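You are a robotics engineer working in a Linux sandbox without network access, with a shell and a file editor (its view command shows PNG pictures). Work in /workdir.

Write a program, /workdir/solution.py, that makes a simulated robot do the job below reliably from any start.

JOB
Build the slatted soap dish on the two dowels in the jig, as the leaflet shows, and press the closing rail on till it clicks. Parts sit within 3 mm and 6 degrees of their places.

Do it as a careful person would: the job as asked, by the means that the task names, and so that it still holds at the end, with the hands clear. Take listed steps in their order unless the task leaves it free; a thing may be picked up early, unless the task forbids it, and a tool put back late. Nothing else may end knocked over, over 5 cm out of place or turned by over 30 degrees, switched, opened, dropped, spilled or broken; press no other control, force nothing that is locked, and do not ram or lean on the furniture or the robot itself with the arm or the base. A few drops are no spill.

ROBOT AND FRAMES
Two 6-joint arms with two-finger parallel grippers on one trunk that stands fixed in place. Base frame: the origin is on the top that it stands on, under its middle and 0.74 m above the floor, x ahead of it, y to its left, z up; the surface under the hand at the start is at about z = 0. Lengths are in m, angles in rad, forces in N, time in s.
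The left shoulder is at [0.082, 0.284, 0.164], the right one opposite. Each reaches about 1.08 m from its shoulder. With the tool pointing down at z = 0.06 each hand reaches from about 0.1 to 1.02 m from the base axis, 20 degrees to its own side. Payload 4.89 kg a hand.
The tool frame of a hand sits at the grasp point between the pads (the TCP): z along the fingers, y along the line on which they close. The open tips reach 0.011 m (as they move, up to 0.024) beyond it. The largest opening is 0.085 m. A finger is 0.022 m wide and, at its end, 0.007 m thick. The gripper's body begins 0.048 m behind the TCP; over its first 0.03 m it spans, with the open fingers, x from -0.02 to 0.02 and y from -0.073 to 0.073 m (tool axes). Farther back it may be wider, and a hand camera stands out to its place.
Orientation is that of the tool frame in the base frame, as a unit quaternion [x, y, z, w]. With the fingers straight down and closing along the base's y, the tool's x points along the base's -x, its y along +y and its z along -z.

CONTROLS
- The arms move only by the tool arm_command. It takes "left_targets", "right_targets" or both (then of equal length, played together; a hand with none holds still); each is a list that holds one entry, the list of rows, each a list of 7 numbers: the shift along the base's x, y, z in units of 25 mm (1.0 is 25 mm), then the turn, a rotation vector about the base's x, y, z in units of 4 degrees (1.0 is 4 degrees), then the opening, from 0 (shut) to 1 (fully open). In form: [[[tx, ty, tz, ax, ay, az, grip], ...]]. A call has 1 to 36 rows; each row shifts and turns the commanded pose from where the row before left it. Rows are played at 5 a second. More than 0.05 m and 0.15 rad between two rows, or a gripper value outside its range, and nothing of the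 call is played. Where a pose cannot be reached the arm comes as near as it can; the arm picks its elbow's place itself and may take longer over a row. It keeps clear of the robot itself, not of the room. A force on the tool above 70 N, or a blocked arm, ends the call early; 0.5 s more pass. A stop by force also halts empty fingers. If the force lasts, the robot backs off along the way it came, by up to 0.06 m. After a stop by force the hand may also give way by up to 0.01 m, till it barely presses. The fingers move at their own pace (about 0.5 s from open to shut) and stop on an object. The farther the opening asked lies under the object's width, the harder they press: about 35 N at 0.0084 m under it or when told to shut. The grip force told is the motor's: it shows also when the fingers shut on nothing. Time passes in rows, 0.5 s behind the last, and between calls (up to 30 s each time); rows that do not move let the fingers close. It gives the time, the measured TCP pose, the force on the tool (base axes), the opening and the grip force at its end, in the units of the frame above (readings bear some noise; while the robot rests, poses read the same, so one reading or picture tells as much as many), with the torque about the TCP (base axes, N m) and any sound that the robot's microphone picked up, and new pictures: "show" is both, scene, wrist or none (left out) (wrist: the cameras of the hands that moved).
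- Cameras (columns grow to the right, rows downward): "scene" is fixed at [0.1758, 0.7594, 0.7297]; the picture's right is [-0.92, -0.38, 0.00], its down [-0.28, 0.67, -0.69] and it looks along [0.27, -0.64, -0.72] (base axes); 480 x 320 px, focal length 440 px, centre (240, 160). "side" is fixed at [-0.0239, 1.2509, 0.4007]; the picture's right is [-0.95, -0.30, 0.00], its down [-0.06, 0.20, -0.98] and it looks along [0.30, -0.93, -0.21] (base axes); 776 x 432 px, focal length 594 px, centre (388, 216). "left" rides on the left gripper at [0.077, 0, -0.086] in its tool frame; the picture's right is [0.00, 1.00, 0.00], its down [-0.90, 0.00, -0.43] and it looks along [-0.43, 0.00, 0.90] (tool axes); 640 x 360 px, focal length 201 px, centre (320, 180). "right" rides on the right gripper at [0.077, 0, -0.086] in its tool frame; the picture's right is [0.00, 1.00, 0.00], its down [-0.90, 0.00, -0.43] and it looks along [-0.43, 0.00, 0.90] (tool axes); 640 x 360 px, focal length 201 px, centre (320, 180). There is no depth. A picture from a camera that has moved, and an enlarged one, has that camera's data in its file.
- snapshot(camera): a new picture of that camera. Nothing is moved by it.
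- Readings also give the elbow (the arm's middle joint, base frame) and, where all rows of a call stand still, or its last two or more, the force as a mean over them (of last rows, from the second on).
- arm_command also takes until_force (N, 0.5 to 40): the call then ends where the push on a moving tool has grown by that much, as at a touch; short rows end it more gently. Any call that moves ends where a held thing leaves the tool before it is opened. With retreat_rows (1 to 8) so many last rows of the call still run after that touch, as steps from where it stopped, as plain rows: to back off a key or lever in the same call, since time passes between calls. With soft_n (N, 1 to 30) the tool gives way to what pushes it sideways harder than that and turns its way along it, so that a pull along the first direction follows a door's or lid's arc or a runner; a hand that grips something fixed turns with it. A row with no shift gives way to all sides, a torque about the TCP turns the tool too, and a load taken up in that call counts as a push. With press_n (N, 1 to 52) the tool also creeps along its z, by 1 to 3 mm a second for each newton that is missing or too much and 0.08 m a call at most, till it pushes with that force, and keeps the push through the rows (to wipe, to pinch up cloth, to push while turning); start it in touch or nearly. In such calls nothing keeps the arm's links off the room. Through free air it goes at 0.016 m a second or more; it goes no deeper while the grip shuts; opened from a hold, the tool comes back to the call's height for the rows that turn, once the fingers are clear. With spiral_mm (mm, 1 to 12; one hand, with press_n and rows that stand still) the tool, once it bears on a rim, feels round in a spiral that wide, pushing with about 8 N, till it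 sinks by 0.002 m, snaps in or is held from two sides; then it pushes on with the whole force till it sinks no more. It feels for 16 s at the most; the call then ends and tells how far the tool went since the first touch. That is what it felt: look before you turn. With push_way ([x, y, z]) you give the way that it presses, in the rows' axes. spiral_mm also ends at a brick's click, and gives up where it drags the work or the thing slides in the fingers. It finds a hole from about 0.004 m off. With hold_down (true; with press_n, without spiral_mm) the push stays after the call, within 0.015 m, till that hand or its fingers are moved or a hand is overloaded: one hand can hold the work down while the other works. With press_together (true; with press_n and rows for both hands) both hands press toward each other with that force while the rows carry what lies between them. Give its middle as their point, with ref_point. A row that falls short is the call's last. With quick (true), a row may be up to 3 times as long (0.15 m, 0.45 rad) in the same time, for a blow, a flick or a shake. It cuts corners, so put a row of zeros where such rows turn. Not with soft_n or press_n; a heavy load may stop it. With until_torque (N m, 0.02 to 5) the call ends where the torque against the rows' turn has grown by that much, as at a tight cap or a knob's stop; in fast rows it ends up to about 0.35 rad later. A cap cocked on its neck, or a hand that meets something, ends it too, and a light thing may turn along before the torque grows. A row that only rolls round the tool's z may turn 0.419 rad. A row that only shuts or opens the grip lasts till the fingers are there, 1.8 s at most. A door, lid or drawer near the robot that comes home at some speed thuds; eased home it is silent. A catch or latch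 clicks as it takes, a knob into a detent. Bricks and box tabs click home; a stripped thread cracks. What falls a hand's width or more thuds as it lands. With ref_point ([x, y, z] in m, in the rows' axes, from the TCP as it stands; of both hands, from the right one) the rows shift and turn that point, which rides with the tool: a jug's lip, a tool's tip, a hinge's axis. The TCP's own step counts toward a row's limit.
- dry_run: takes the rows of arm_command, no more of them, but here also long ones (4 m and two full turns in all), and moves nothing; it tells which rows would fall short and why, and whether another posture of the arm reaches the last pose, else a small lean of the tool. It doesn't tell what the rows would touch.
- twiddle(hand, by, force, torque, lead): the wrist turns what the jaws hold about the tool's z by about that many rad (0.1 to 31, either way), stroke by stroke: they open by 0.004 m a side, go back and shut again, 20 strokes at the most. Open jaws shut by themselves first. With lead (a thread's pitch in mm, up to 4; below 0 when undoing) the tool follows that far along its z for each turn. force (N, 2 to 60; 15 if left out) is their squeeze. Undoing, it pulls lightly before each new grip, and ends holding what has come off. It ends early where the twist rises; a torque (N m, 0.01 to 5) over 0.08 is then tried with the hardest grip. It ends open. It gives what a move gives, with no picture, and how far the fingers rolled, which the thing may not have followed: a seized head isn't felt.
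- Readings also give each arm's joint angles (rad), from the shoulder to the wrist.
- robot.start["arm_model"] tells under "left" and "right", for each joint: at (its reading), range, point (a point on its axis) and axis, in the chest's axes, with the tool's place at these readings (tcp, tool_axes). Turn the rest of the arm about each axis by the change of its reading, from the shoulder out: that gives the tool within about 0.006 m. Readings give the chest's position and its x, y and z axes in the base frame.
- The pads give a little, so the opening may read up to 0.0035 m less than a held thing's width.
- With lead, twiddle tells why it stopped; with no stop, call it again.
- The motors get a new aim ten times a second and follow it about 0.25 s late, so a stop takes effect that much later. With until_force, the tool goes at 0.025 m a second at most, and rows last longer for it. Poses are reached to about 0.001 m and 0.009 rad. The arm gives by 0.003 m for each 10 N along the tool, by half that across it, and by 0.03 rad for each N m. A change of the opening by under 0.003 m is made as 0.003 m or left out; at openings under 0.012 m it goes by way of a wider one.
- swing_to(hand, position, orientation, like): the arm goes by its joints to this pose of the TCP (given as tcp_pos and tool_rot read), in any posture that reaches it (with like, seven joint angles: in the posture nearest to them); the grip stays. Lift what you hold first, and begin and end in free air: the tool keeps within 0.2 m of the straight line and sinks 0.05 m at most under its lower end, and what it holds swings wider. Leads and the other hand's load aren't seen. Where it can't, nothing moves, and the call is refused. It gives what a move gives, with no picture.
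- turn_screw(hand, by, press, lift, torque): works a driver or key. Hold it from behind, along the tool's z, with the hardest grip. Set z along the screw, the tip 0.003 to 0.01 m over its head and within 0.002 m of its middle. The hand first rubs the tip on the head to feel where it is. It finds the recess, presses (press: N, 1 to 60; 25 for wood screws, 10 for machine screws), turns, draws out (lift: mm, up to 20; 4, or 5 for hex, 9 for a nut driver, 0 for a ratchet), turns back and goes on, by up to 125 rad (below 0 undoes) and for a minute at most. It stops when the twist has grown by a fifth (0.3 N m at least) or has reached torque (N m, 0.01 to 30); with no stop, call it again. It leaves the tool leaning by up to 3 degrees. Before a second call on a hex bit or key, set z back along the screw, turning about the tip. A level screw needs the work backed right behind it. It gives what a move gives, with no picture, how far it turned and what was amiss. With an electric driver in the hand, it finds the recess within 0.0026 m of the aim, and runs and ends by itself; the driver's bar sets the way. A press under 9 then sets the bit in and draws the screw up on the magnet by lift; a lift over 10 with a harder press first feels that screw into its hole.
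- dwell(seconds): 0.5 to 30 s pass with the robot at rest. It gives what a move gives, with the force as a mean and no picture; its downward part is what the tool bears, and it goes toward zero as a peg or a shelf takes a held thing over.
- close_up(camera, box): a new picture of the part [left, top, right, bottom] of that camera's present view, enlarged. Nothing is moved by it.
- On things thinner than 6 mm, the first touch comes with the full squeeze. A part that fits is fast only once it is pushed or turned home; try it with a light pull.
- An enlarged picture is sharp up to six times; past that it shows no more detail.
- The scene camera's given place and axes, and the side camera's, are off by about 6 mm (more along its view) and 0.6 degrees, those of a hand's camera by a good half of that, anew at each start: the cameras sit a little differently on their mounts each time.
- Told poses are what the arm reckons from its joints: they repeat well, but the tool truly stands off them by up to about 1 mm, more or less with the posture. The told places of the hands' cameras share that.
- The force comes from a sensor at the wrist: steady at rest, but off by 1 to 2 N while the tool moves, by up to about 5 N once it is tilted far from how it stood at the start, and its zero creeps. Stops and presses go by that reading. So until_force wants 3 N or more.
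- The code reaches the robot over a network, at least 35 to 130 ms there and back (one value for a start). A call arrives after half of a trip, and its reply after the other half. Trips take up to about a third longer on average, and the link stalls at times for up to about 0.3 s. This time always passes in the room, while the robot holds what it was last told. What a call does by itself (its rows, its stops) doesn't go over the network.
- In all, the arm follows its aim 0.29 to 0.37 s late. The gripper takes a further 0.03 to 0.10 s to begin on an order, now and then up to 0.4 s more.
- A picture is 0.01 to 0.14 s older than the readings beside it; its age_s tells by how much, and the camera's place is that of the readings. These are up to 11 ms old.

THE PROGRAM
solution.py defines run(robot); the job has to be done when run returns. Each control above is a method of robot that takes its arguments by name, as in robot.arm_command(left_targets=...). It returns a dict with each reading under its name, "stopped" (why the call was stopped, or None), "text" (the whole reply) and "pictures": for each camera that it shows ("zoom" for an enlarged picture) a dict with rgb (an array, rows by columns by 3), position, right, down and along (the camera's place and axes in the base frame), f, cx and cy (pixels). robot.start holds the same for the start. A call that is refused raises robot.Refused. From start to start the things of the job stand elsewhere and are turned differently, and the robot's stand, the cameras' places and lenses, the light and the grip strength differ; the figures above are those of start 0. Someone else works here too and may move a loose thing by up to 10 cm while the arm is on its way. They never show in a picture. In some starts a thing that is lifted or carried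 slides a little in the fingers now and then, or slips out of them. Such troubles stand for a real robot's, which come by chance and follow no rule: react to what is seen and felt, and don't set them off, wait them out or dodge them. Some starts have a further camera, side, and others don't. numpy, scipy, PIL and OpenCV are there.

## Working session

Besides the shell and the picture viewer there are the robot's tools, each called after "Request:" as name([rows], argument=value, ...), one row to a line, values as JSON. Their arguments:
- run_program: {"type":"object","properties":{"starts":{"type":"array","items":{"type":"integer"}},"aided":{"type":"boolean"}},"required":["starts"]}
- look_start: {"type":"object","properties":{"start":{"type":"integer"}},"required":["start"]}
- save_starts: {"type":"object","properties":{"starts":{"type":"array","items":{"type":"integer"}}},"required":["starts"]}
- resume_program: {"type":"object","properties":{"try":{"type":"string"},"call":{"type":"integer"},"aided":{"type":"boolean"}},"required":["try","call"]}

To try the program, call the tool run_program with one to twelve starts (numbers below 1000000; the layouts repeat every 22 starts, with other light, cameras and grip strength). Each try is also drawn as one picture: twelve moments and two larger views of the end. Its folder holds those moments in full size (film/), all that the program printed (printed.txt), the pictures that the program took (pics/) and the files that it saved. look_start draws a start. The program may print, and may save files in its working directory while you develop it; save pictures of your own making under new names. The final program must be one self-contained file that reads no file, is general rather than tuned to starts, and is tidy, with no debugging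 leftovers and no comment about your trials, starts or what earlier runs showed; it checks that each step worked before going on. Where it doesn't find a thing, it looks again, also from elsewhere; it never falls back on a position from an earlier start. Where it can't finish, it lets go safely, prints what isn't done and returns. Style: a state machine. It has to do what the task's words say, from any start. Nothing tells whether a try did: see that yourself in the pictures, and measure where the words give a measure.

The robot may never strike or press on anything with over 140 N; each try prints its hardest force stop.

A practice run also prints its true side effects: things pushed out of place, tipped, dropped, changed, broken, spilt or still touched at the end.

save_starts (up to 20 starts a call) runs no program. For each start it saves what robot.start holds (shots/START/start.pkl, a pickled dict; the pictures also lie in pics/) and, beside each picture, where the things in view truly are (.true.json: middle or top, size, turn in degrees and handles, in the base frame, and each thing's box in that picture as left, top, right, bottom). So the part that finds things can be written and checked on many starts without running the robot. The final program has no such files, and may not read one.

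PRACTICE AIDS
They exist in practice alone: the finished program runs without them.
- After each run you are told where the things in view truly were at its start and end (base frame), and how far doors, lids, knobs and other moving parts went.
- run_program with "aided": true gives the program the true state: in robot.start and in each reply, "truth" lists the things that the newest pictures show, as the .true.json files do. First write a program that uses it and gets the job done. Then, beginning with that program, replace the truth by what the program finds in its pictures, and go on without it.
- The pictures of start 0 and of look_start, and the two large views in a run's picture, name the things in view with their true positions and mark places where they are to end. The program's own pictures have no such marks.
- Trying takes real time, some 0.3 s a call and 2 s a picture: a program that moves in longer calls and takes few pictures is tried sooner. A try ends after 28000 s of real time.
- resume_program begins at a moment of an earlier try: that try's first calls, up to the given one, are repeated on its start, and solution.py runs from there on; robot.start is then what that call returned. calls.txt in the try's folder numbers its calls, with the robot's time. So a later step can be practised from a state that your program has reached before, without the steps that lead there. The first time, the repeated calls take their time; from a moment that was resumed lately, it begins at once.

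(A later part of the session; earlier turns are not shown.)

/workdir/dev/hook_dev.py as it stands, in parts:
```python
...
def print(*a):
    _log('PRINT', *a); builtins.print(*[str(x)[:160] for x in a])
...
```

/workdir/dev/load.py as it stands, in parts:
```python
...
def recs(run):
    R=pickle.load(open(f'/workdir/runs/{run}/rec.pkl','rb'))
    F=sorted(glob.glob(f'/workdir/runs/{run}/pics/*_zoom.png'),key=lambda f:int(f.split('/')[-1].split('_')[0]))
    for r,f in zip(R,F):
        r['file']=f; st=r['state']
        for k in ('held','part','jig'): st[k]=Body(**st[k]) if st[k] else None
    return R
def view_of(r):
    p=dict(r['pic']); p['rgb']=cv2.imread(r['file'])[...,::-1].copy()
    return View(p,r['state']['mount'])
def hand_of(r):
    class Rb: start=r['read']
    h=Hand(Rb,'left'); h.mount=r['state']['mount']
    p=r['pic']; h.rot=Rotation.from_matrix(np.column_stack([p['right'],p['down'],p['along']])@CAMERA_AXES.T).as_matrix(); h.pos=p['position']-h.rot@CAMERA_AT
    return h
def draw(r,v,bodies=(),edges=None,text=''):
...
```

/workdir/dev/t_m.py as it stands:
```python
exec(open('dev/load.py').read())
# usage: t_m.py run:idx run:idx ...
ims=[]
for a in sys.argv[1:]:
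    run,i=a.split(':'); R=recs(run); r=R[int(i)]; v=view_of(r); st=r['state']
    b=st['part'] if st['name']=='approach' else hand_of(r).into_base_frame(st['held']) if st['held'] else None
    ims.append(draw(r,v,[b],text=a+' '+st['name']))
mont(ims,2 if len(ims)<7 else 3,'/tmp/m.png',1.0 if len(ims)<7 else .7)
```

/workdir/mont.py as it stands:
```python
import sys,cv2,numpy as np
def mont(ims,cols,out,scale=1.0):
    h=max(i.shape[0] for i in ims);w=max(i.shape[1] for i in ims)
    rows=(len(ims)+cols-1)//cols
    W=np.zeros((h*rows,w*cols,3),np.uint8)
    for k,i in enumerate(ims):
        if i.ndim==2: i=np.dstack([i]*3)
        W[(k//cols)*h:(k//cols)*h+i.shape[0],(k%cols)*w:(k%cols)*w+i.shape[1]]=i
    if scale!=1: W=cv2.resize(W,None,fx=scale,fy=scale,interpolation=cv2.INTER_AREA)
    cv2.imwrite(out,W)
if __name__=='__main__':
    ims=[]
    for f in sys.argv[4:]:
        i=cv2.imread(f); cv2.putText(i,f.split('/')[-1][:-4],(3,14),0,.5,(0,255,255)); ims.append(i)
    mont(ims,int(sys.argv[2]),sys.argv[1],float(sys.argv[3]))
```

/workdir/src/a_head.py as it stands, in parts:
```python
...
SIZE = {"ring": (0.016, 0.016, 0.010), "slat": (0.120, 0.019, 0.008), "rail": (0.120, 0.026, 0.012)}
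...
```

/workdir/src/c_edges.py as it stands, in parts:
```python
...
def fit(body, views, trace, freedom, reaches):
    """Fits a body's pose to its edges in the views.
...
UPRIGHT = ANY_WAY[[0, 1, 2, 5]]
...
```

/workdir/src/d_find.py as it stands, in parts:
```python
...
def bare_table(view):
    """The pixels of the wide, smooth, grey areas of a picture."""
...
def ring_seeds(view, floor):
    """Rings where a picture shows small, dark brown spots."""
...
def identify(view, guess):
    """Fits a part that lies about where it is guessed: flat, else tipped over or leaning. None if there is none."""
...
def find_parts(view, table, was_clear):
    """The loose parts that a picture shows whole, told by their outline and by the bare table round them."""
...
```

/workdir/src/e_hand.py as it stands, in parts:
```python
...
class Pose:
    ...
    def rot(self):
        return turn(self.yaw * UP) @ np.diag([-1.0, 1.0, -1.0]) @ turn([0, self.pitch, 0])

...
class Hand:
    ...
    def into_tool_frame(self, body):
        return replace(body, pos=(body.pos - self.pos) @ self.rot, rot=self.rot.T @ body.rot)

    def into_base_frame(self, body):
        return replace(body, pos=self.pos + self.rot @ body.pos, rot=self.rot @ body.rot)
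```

View /tmp/m.png

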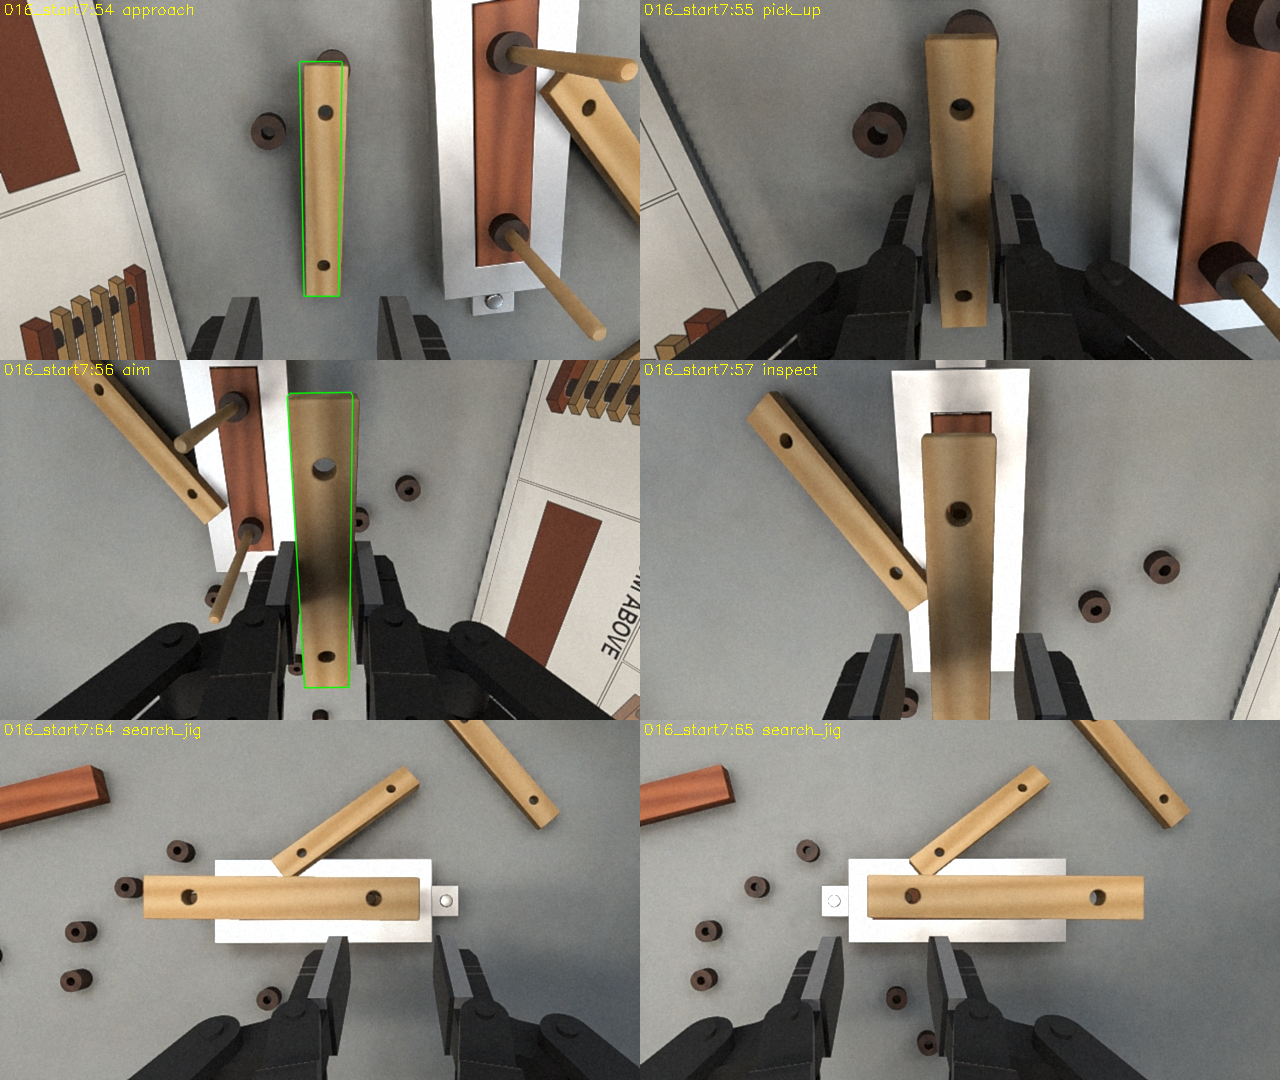

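```bash
cd /workdir; awk '/part 6: staged drop/{c++} c>=1' runs/016_start12/log.txt | grep -v "^    ring\|dry\|pic\|    rail\|   jig" | cut -c1-150 | head -90
```

```text
PRINT aim, part 6: staged drop
== recover step 5 att 2
  #188 t311.2 l n=2  [274.9 165.9 149.5] F [0.8, -1.0, -0.2] w 0.0292  
  #189 t312.3 l n=2  [274.9 165.9 149.5] F [1.0, -1.3, 0.3] w 0.0292  
== survey step 5 att 2
  #190 t316.0 l n=15  [334.7 121.6 310.5] F [0.4, -1.7, 0.4] w 0.0292  
  #193 t317.6 l n=3  [379.5 120.9 320. ] F [0.0, -1.0, -0.3] w 0.0292  
  #196 t319.0 l n=3  [429.6 120.3 329.7] F [0.3, -0.7, 0.0] w 0.0292  
    slat [ 91.28 127.7    9.5 ] yaw 97.6 tilt 90.0 sup 1.00
    slat [117.37 310.76   4.  ] yaw 7.2 tilt 0.0 sup 1.00
    slat [324.54 179.67   9.5 ] yaw 91.5 tilt 90.0 sup 1.00
== choose step 5 att 2
    slat [ 91.28 127.7    9.5 ] yaw 97.6 tilt 90.0 sup 1.00 yaw -82 pitch 0.00 off 0.000
== approach step 5 att 3
  #200 t337.0 l n=16  [ 90.1 128.5 150.8] F [1.1, -1.4, 0.5] w 0.0212  
    slat [ 92.04 127.38  12.99] yaw 97.5 tilt 89.0 sup 0.99 yaw -82 pitch 0.00 off 0.000
== tip_over step 5 att 3
  #202 t338.5 l n=3  [ 91.9 126.9  62.9] F [0.8, -0.4, 0.6] w 0.0212  
  #203 t339.8 l n=3 {'until_force': 6} [ 91.3 128.4  48.3] F [0.6, -0.6, 0.5] w 0.0212  
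  #204 t341.8 l n=7 {'until_force': 6} [110.9 131.4  48.3] F [0.0, -1.0, -0.2] w 0.0212  
  #205 t343.1 l n=3  [110.5 131.8 149.8] F [0.6, -0.4, -0.2] w 0.0212  
== choose step 5 att 3
    slat [105.43 129.14   4.  ] yaw 97.5 tilt 0.0 sup 1.00 yaw -82 pitch 0.00 off 0.000
== approach step 5 att 4
  #207 t344.8 l n=1  [105.6 129.5 149.8] F [0.2, -0.6, 0.2] w 0.0324  
    slat [105.43 129.14   4.  ] yaw 97.5 tilt 0.0 sup 1.00 yaw -82 pitch 0.00 off 0.000
PRINT approach, part 6: the slat is not where it was seen
== recover step 5 att 5
  #209 t346.1 l n=2  [105.6 129.5 149.8] F [0.2, -0.2, 0.1] w 0.0324  
  #210 t347.2 l n=2  [105.6 129.5 149.8] F [0.5, -0.5, 0.3] w 0.0324  
== survey step 5 att 5
  #211 t350.6 l n=14  [333.7  -9.2 289.9] F [0.3, -1.5, 0.7] w 0.0324  
  #214 t352.1 l n=3  [379.4 -10.6 300.2] F [0.4, -0.8, -0.2] w 0.0324  
  #217 t353.5 l n=3  [429.7  -9.1 310.4] F [0.1, -0.2, 0.9] w 0.0324  
    slat [ 91.62 128.19   9.5 ] yaw 97.6 tilt 90.0 sup 1.00
    slat [117.65 310.98   4.  ] yaw 7.3 tilt 0.0 sup 1.00
    slat [324.38 182.32   5.39] yaw 91.5 tilt 82.3 sup 0.97
== choose step 5 att 5
    slat [324.38 182.32   5.39] yaw 91.5 tilt 82.3 sup 0.97 yaw -88 pitch 0.00 off -0.040
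== approach step 5 att 6
  #221 t369.1 l n=14  [323.3 223.5 148.4] F [-0.3, -0.7, 0.1] w 0.0232  
    slat [323.99 179.16   7.51] yaw 91.8 tilt 87.0 sup 0.98 yaw -88 pitch 0.00 off -0.040
  #223 t370.6 l n=3  [322.3 219.8  57.4] F [0.6, -0.1, 0.3] w 0.0232  
  #224 t372.7 l n=7 {'until_force': 6} [322.8 219.7  25.1] F [0.4, -0.6, 0.9] w 0.0232  
  #225 t373.9 l n=2  [322.8 219.7  25.1] F [0.4, -0.8, 0.3] w 0.0079  
  #226 t375.4 l n=4  [321.  219.7 150.2] F [0.6, -0.2, -0.6] w 0.0079  
== set_down step 5 att 6
  #228 t377.9 l n=1  [348.7 230.6 159.7] F [0.1, -0.3, 0.3] w 0.0079  
  #229 t379.2 l n=3  [347.8 230.6  53.2] F [0.3, -0.2, 0.1] w 0.0079  
  #230 t381.6 l n=9 {'until_force': 4} [348.  230.1  28.6] F [0.4, -0.7, 0.1] w 0.0079  
  #231 t382.9 l n=2  [347.9 230.1  28.6] F [0.5, -0.9, -0.1] w 0.0223  
  #232 t384.3 l n=4  [348.5 230.5 160.2] F [0.5, -0.5, -0.8] w 0.0223  
== choose step 5 att 6
    slat [350.05 189.49   4.  ] yaw 92.5 tilt 0.0 sup 1.00 yaw -88 pitch 0.00 off -0.009
== approach step 5 att 7
  #234 t386.1 l n=1  [348.7 199.3 149.1] F [0.2, -0.2, 1.6] w 0.0324  
    slat [350.27 189.91   9.5 ] yaw 91.9 tilt 90.0 sup 0.95 yaw -88 pitch 0.00 off -0.009
== choose step 5 att 7
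    slat [350.27 189.91   9.5 ] yaw 91.9 tilt 90.0 sup 0.95 yaw -88 pitch 0.00 off -0.009
== approach step 5 att 8
  #237 t387.5 l n=1  [349.6 200.3 150.4] F [0.0, -0.9, 0.2] w 0.0216  
    slat [350.07 190.71  14.71] yaw 92.0 tilt 89.6 sup 0.98 yaw -88 pitch 0.00 off -0.009
  #239 t388.8 l n=2  [348.8 199.9  74.9] F [0.2, -1.3, 0.6] w 0.0212  
  #240 t391.2 l n=9 {'until_force': 6} [349.2 199.9  32.6] F [0.5, -1.1, 0.9] w 0.0212  
  #241 t392.5 l n=2  [349.2 199.9  32.7] F [1.0, -1.1, 0.8] w 0.0079  
  #242 t393.7 l n=3  [348.8 199.9 149.9] F [0.0, -0.6, -0.2] w 0.0079  
== set_down step 5 att 8
  #244 t396.3 l n=1  [349.8 219.6 160. ] F [0.3, -0.6, 0.3] w 0.0079  
  #245 t397.6 l n=3  [348.7 219.   59.3] F [0.4, -0.6, 0.9] w 0.0079  
  #246 t400.0 l n=9 {'until_force': 4} [350.2 219.4  34.5] F [-0.1, -0.9, 0.8] w 0.0079  
  #247 t401.3 l n=2  [350.2 219.4  34.5] F [-0.2, -0.4, 0.8] w 0.0212  
  #248 t402.7 l n=4  [348.6 219.1 159.4] F [-0.3, -0.7, -0.3] w 0.0212  
== choose step 5 att 8
    slat [351.03 210.21   4.  ] yaw 92.0 tilt 0.0 sup 1.00 yaw -88 pitch 0.00 off -0.009
== approach step 5 att 9
  #250 t403.9 l n=1  [349.8 219.3 150. ] F [0.4, -1.0, 0.8] w 0.032  
    slat [351.48 209.55   9.5 ] yaw 92.0 tilt 90.0 sup 0.95 yaw -88 pitch 0.00 off -0.009
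== choose step 5 att 9
    slat [351.48 209.55   9.5 ] yaw 92.0 tilt 90.0 sup 0.95 yaw -88 pitch 0.00 off 0.000
== approach step 5 att 10
  #253 t405.9 l n=1  [351.4 210.4 150.1] F [0.6, -0.6, 0.2] w 0.0212  
    slat [351.07 209.82  14.78] yaw 92.0 tilt 89.5 sup 0.99 yaw -88 pitch 0.00 off 0.000
  #255 t407.2 l n=2  [349.7 209.8  75.4] F [0.1, -1.0, 0.7] w 0.0212  
  #256 t409.6 l n=9 {'until_force': 6} [350.8 211.1  31.6] F [0.2, 0.2, 0.4] w 0.0212  
  #257 t410.9 l n=2  [350.8 211.1  31.7] F [-0.1, -0.2, 0.6] w 0.0079  
  #258 t412.1 l n=3  [350.8 210.7 150.3] F [0.6, -0.7, -0.3] w 0.0079  
== set_down step 5 att 10
  #260 t414.6 l n=1  [369.6 211.1 159.8] F [-0.2, -1.3, -0.4] w 0.0079  
  #261 t415.8 l n=3  [368.7 211.1  58.9] F [0.3, -1.0, -0.2] w 0.0079  
  #262 t418.3 l n=9 {'until_force': 4} [370.  211.2  35.3] F [0.4, -0.7, 0.6] w 0.0079  
```

```bash
cd /workdir; for s in 8 3; do echo "=== $s"; grep -A9 "== search_jig" runs/016_start$s/log.txt | grep -E "search_jig|pic|bottom" | cut -c1-110 | awk '/search_jig/{printf "\n%s ", $0; next} /pic/{printf "pic%s ", $3; next} {printf "\n   %s", $0}'; done
```

```text
=== 8

== search_jig step 1 att 2 pic27 pic28 
       ring [268.37  99.58   5.  ] yaw -2.0 tilt 0.0 sup 1.00 bottom 0.0
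       ring [396.94 163.21   5.  ] yaw 0.9 tilt 0.0 sup 1.00 bottom 0.0
       ring [308.55 178.84  26.  ] yaw 74.0 tilt 90.0 sup 0.97 bottom 18.0
       slat [460.81 273.02   4.  ] yaw 62.8 tilt 0.0 sup 0.94 bottom 0.0
== search_jig step 3 att 2 pic62 pic63 
       ring [397.61 163.18   5.  ] yaw 0.1 tilt 0.0 sup 1.00 bottom 0.0
       slat [284.79 213.04   4.  ] yaw 91.5 tilt 0.0 sup 1.00 bottom 0.0
       ring [309.15 177.45  26.  ] yaw -108.6 tilt 90.0 sup 0.99 bottom 18.0
== search_jig step 3 att 4 pic72 pic73 
       ring [396.95 163.2    5.  ] yaw 1.3 tilt 0.0 sup 1.00 bottom 0.0
       slat [284.86 213.01   4.  ] yaw 91.5 tilt 0.0 sup 1.00 bottom 0.0
       ring [308.7 177.9  26. ] yaw -108.2 tilt 90.0 sup 0.97 bottom 18.0
== search_jig step 4 att 2 pic86 pic87 
       ring [396.78 163.2    5.  ] yaw -0.7 tilt 0.0 sup 1.00 bottom 0.0
       slat [284.72 212.9    4.  ] yaw 91.4 tilt 0.0 sup 1.00 bottom 0.0
       ring [308.84 177.07  26.  ] yaw 71.8 tilt 90.0 sup 0.97 bottom 18.0
       ring [348.08 199.94  23.  ] yaw -2.5 tilt 0.0 sup 0.73 bottom 18.0
== search_jig step 5 att 3 pic102 pic103 
       slat [284.42 213.11   4.  ] yaw 91.4 tilt 0.0 sup 0.84 bottom 0.0
== search_jig step 5 att 3 pic110 pic111 
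       slat [284.02 213.11   4.  ] yaw 91.4 tilt 0.0 sup 0.85 bottom 0.0
== search_jig step 5 att 3 pic118 pic119 
       slat [284.06 212.84   4.  ] yaw 91.3 tilt 0.0 sup 0.85 bottom 0.0
== search_jig step 5 att 3 pic126 pic127 
       slat [284.22 213.03   4.  ] yaw 91.3 tilt 0.0 sup 0.85 bottom 0.0
== search_jig step 5 att 3 pic134 pic135 
       slat [283.84 213.08   4.  ] yaw 91.0 tilt 0.0 sup 0.86 bottom 0.0=== 3
```

```bash
cd /workdir; python3 dev/t_m.py 016_start8:86 016_start8:87 016_start8:102 016_start8:103; ls runs/016_start3/film | tail -4;  awk '/part 11: staged drop/{c++} c>=1' runs/016_start3/log.txt | grep -E "==|    slat" | head -30 | cut -c1-120
```

```text
08_552s.png
09_762s.png
10_893s.png
11_1005s.png
== recover step 10 att 2
== survey step 10 att 2
    slat [324.72 191.89   4.  ] yaw 88.9 tilt 0.0 sup 1.00
== choose step 10 att 2
== approach step 10 att 3
== pick_up step 10 att 3
== set_down step 10 att 3
== choose step 10 att 3
== approach step 10 att 4
== pick_up step 10 att 4
== aim step 10 att 4
== thread step 10 att 4
== inspect step 10 att 4
== choose step 11 att 0
== survey step 11 att 0
    slat [324.39 191.76   4.  ] yaw 89.1 tilt 0.0 sup 1.00
== choose step 11 att 0
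== survey step 11 att 0
    slat [324.2  193.59   4.  ] yaw 89.0 tilt 0.0 sup 0.92
== choose step 11 att 0
== survey step 11 att 0
    slat [325.06 192.1    4.  ] yaw 89.0 tilt 0.0 sup 1.00
== choose step 11 att 0
== survey step 11 att 0
    slat [323.5  194.24   4.  ] yaw 88.9 tilt 0.0 sup 0.90
== choose step 11 att 0
== survey step 11 att 0
    slat [324.85 191.98   4.  ] yaw 89.1 tilt 0.0 sup 1.00
== choose step 11 att 0
== survey step 11 att 0
```

View /tmp/m.png

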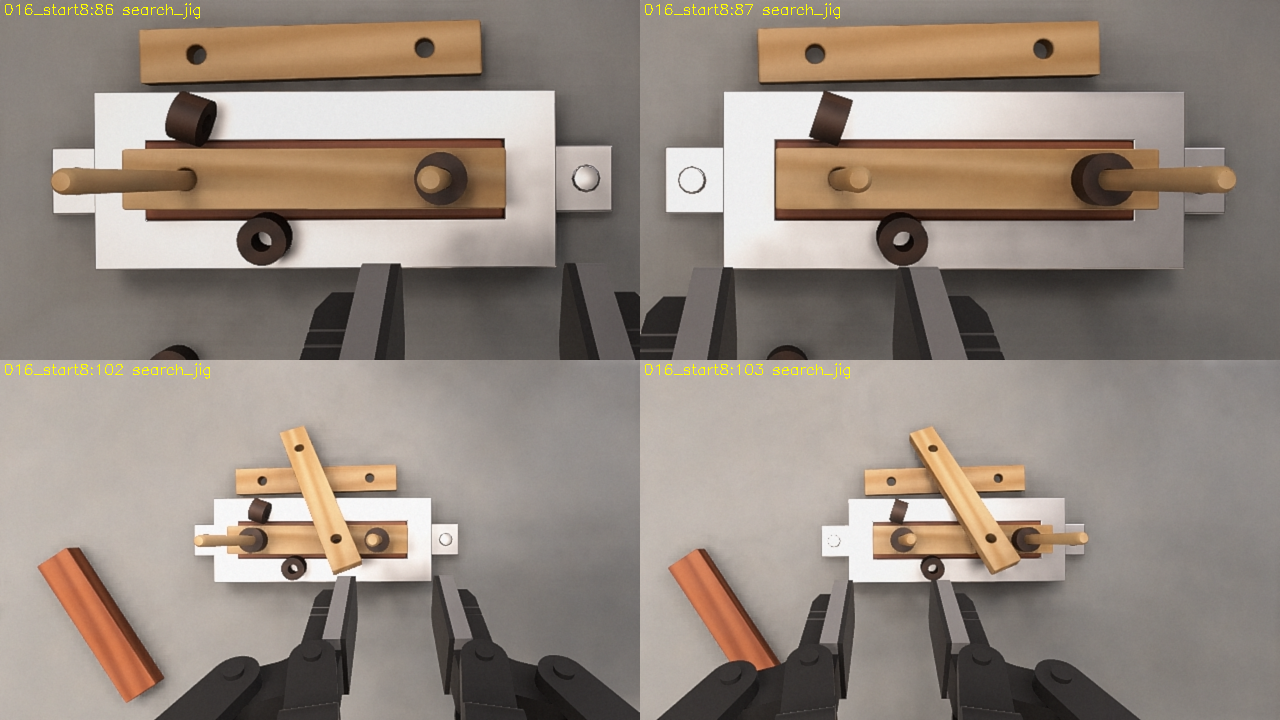

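```bash
cd /workdir
cp -r src src_v2
cat > dev/t_pitch.py <<'E'
exec(open('dev/load.py').read())
import os
for run in sys.argv[1:]:
    R=recs(run); out=[]
    for i,r in enumerate(R):
        st=r['state']
        if st['name']=='aim' and st['held'] and st['held'].kind!='ring':
            v=view_of(r); h=hand_of(r); part=h.into_base_frame(st['held'])
            a=h.into_tool_frame(fit(part,[v],trace_part,UPRIGHT,(0.003,0.002,0.001,0.0005)))
            fr=np.vstack([UPRIGHT,[0,0,0,*(0.1*h.rot[:,1])]])
            b=h.into_tool_frame(fit(part,[v],trace_part,fr,(0.004,0.002,0.001,0.0005)))
            out.append('%d:%.2f/%.2f p%.1f dx%.1f dz%.1f'%(i,a.support,b.support,np.degrees(b.rot[2,0]),(b.pos-a.pos)[0]*1e3,(b.pos-a.pos)[2]*1e3))
    print(run,' | '.join(out))
E
python3 dev/t_pitch.py $(cd runs; ls -d 017_* 016_start7 016_start3)
```

```text
016_start3 49:0.79/0.79 p0.8 dx0.2 dz-1.1 | 86:0.60/0.87 p8.8 dx-1.4 dz2.8 | 87:0.57/0.82 p6.7 dx-0.2 dz-2.3 | 134:0.72/0.81 p-1.9 dx0.3 dz-2.3
016_start7 56:0.65/0.80 p3.9 dx1.3 dz-5.7 | 69:0.78/0.78 p-0.4 dx0.1 dz-0.4 | 90:0.83/0.83 p-0.5 dx-0.2 dz0.9 | 132:0.79/0.80 p0.9 dx0.1 dz-1.2
017_start116 24:0.69/0.79 p-1.3 dx-0.3 dz1.5 | 36:0.69/0.79 p1.8 dx-0.4 dz2.0 | 57:0.78/0.81 p1.6 dx-0.4 dz2.0 | 73:0.86/0.85 p0.7 dx-0.3 dz1.1 | 85:0.81/0.89 p-0.6 dx-0.2 dz0.9
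017_start117 24:0.81/0.84 p1.5 dx0.6 dz-2.1 | 36:0.82/0.82 p-0.8 dx0.4 dz-1.3 | 49:0.78/0.86 p1.2 dx0.5 dz-1.8 | 62:0.78/0.78 p1.0 dx-0.3 dz1.1 | 77:0.88/0.87 p0.3 dx-0.1 dz0.5
017_start118 24:0.74/0.76 p1.1 dx-0.3 dz1.3 | 36:0.76/0.79 p-0.4 dx-0.2 dz0.7 | 49:0.74/0.74 p1.1 dx-0.3 dz1.3 | 62:0.75/0.74 p0.0 dx0.1 dz-0.3 | 74:0.92/0.93 p-0.8 dx-0.2 dz1.0
017_start119 24:0.80/0.84 p0.9 dx-0.3 dz1.1 | 43:0.89/0.86 p-0.8 dx0.4 dz-1.2 | 56:0.80/0.81 p0.4 dx-0.2 dz0.6 | 69:0.81/0.82 p1.0 dx-0.3 dz1.2 | 81:0.87/0.93 p-0.3 dx-0.1 dz0.5
017_start120 31:0.79/0.85 p-1.6 dx0.6 dz-1.9 | 43:0.81/0.87 p1.8 dx-0.6 dz2.0 | 55:0.78/0.83 p-1.6 dx0.4 dz-2.0 | 68:0.85/0.85 p1.4 dx-0.6 dz2.0 | 80:0.75/0.88 p-0.4 dx-0.2 dz0.9
017_start121 24:0.89/0.88 p-1.0 dx0.4 dz-1.4 | 36:0.91/0.91 p-0.6 dx-0.3 dz0.9 | 48:0.89/0.89 p0.6 dx0.3 dz-0.7 | 61:0.90/0.89 p0.8 dx0.2 dz-0.8 | 73:0.94/0.94 p0.4 dx-0.2 dz0.7
017_start122 24:0.87/0.86 p0.3 dx0.2 dz-0.5 | 43:0.86/0.87 p0.5 dx-0.2 dz0.8 | 55:0.82/0.82 p0.5 dx-0.1 dz0.2 | 68:0.83/0.83 p-0.8 dx-0.3 dz1.0 | 80:0.95/0.95 p0.6 dx-0.2 dz0.5
017_start124 24:0.86/0.86 p-0.5 dx-0.1 dz0.5 | 36:0.79/0.84 p-1.3 dx0.4 dz-1.9 | 49:0.77/0.81 p1.5 dx0.5 dz-2.0 | 62:0.88/0.87 p1.2 dx-0.3 dz1.2 | 74:0.97/0.97 p0.1 dx-0.0 dz0.3
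```

```bash
cd /workdir; cat > /tmp/t.py <<'E'
exec(open('dev/load.py').read())
run='016_start3'; R=recs(run)
idx=[i for i,r in enumerate(R) if r['state']['name']=='survey'][-30:]
ims=[]
for i in idx:
    v=view_of(R[i]); tb=bare_table(v)
    bars=[p for p in find_parts(v,tb,lambda c:True) if p.kind!='ring']
    for bar in bars:
        seeds=[s for s in ring_seeds(v,bar.top) if np.all(np.abs((s.pos-bar.pos)@bar.rot)[:2]<np.array(SIZE[bar.kind][:2])/2)]
        res=[identify(v,s) for s in seeds]
        print(i,bar.kind,np.round(bar.pos*1e3),'%.2f'%bar.support,[(np.round(s.pos*1e3).tolist(),None if p is None else (round(p.support,2),p.is_flat)) for s,p in zip(seeds,res)])
        if bar.kind=='rail' and len(ims)<4: ims.append(draw(R[i],v,[bar]+res,text=str(i)))
mont(ims,2,'/tmp/m.png',1.0)
E
python3 /tmp/t.py
```

```text
161 rail [177. 124.   6.] 0.98 [([182.0, 176.0, 17.0], (0.92, np.True_))]
162 rail [177. 124.   6.] 0.98 [([182.0, 174.0, 17.0], (0.92, np.True_))]
163 rail [178. 123.   6.] 0.97 [([182.0, 174.0, 17.0], (0.92, np.True_))]
164 slat [324. 192.   4.] 1.00 [([316.0, 134.0, 13.0], None), ([316.0, 152.0, 13.0], None)]
164 rail [177. 123.   6.] 0.97 [([182.0, 174.0, 17.0], (0.92, np.True_))]
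166 slat [325. 191.   4.] 0.99 [([316.0, 134.0, 13.0], None), ([316.0, 172.0, 13.0], None), ([316.0, 232.0, 13.0], None)]
168 rail [177. 123.   6.] 0.93 [([180.0, 174.0, 17.0], (0.96, np.True_))]
170 slat [324. 194.   4.] 0.92 [([316.0, 150.0, 13.0], None)]
170 rail [177. 123.   6.] 0.89 [([180.0, 174.0, 17.0], (0.9, np.True_))]
172 slat [324. 190.   4.] 0.91 [([316.0, 148.0, 13.0], None)]
173 rail [178. 124.   6.] 0.97 [([182.0, 178.0, 17.0], (0.62, np.False_))]
175 slat [325. 192.   4.] 1.00 [([316.0, 140.0, 13.0], None), ([316.0, 178.0, 13.0], None)]
175 rail [178. 123.   6.] 0.94 [([186.0, 180.0, 17.0], None)]
177 slat [325. 191.   4.] 1.00 []
178 rail [550. 492.   6.] 0.74 [([556.0, 524.0, 17.0], None)]
180 rail [177. 124.   6.] 0.93 [([178.0, 174.0, 17.0], (1.0, np.True_))]
182 slat [324. 194.   4.] 0.90 [([316.0, 148.0, 13.0], None)]
182 rail [177. 123.   6.] 0.93 [([178.0, 172.0, 17.0], (1.0, np.True_))]
184 slat [324. 190.   4.] 0.90 [([318.0, 146.0, 13.0], None)]
185 slat [324. 193.   4.] 0.99 [([316.0, 154.0, 13.0], (0.54, np.True_)), ([316.0, 178.0, 13.0], None)]
185 rail [178. 124.   6.] 0.98 [([182.0, 176.0, 17.0], (1.0, np.True_))]
186 slat [325. 193.   4.] 0.99 [([316.0, 154.0, 13.0], None), ([316.0, 176.0, 13.0], None)]
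187 slat [325. 192.   4.] 1.00 [([316.0, 154.0, 13.0], None), ([316.0, 178.0, 13.0], None)]
187 rail [178. 123.   6.] 0.92 [([184.0, 176.0, 17.0], (0.83, np.True_))]
188 slat [325. 192.   4.] 1.00 [([316.0, 152.0, 13.0], None), ([316.0, 172.0, 13.0], None), ([316.0, 232.0, 13.0], None)]
190 rail [542. 491.  13.] 0.83 []
```

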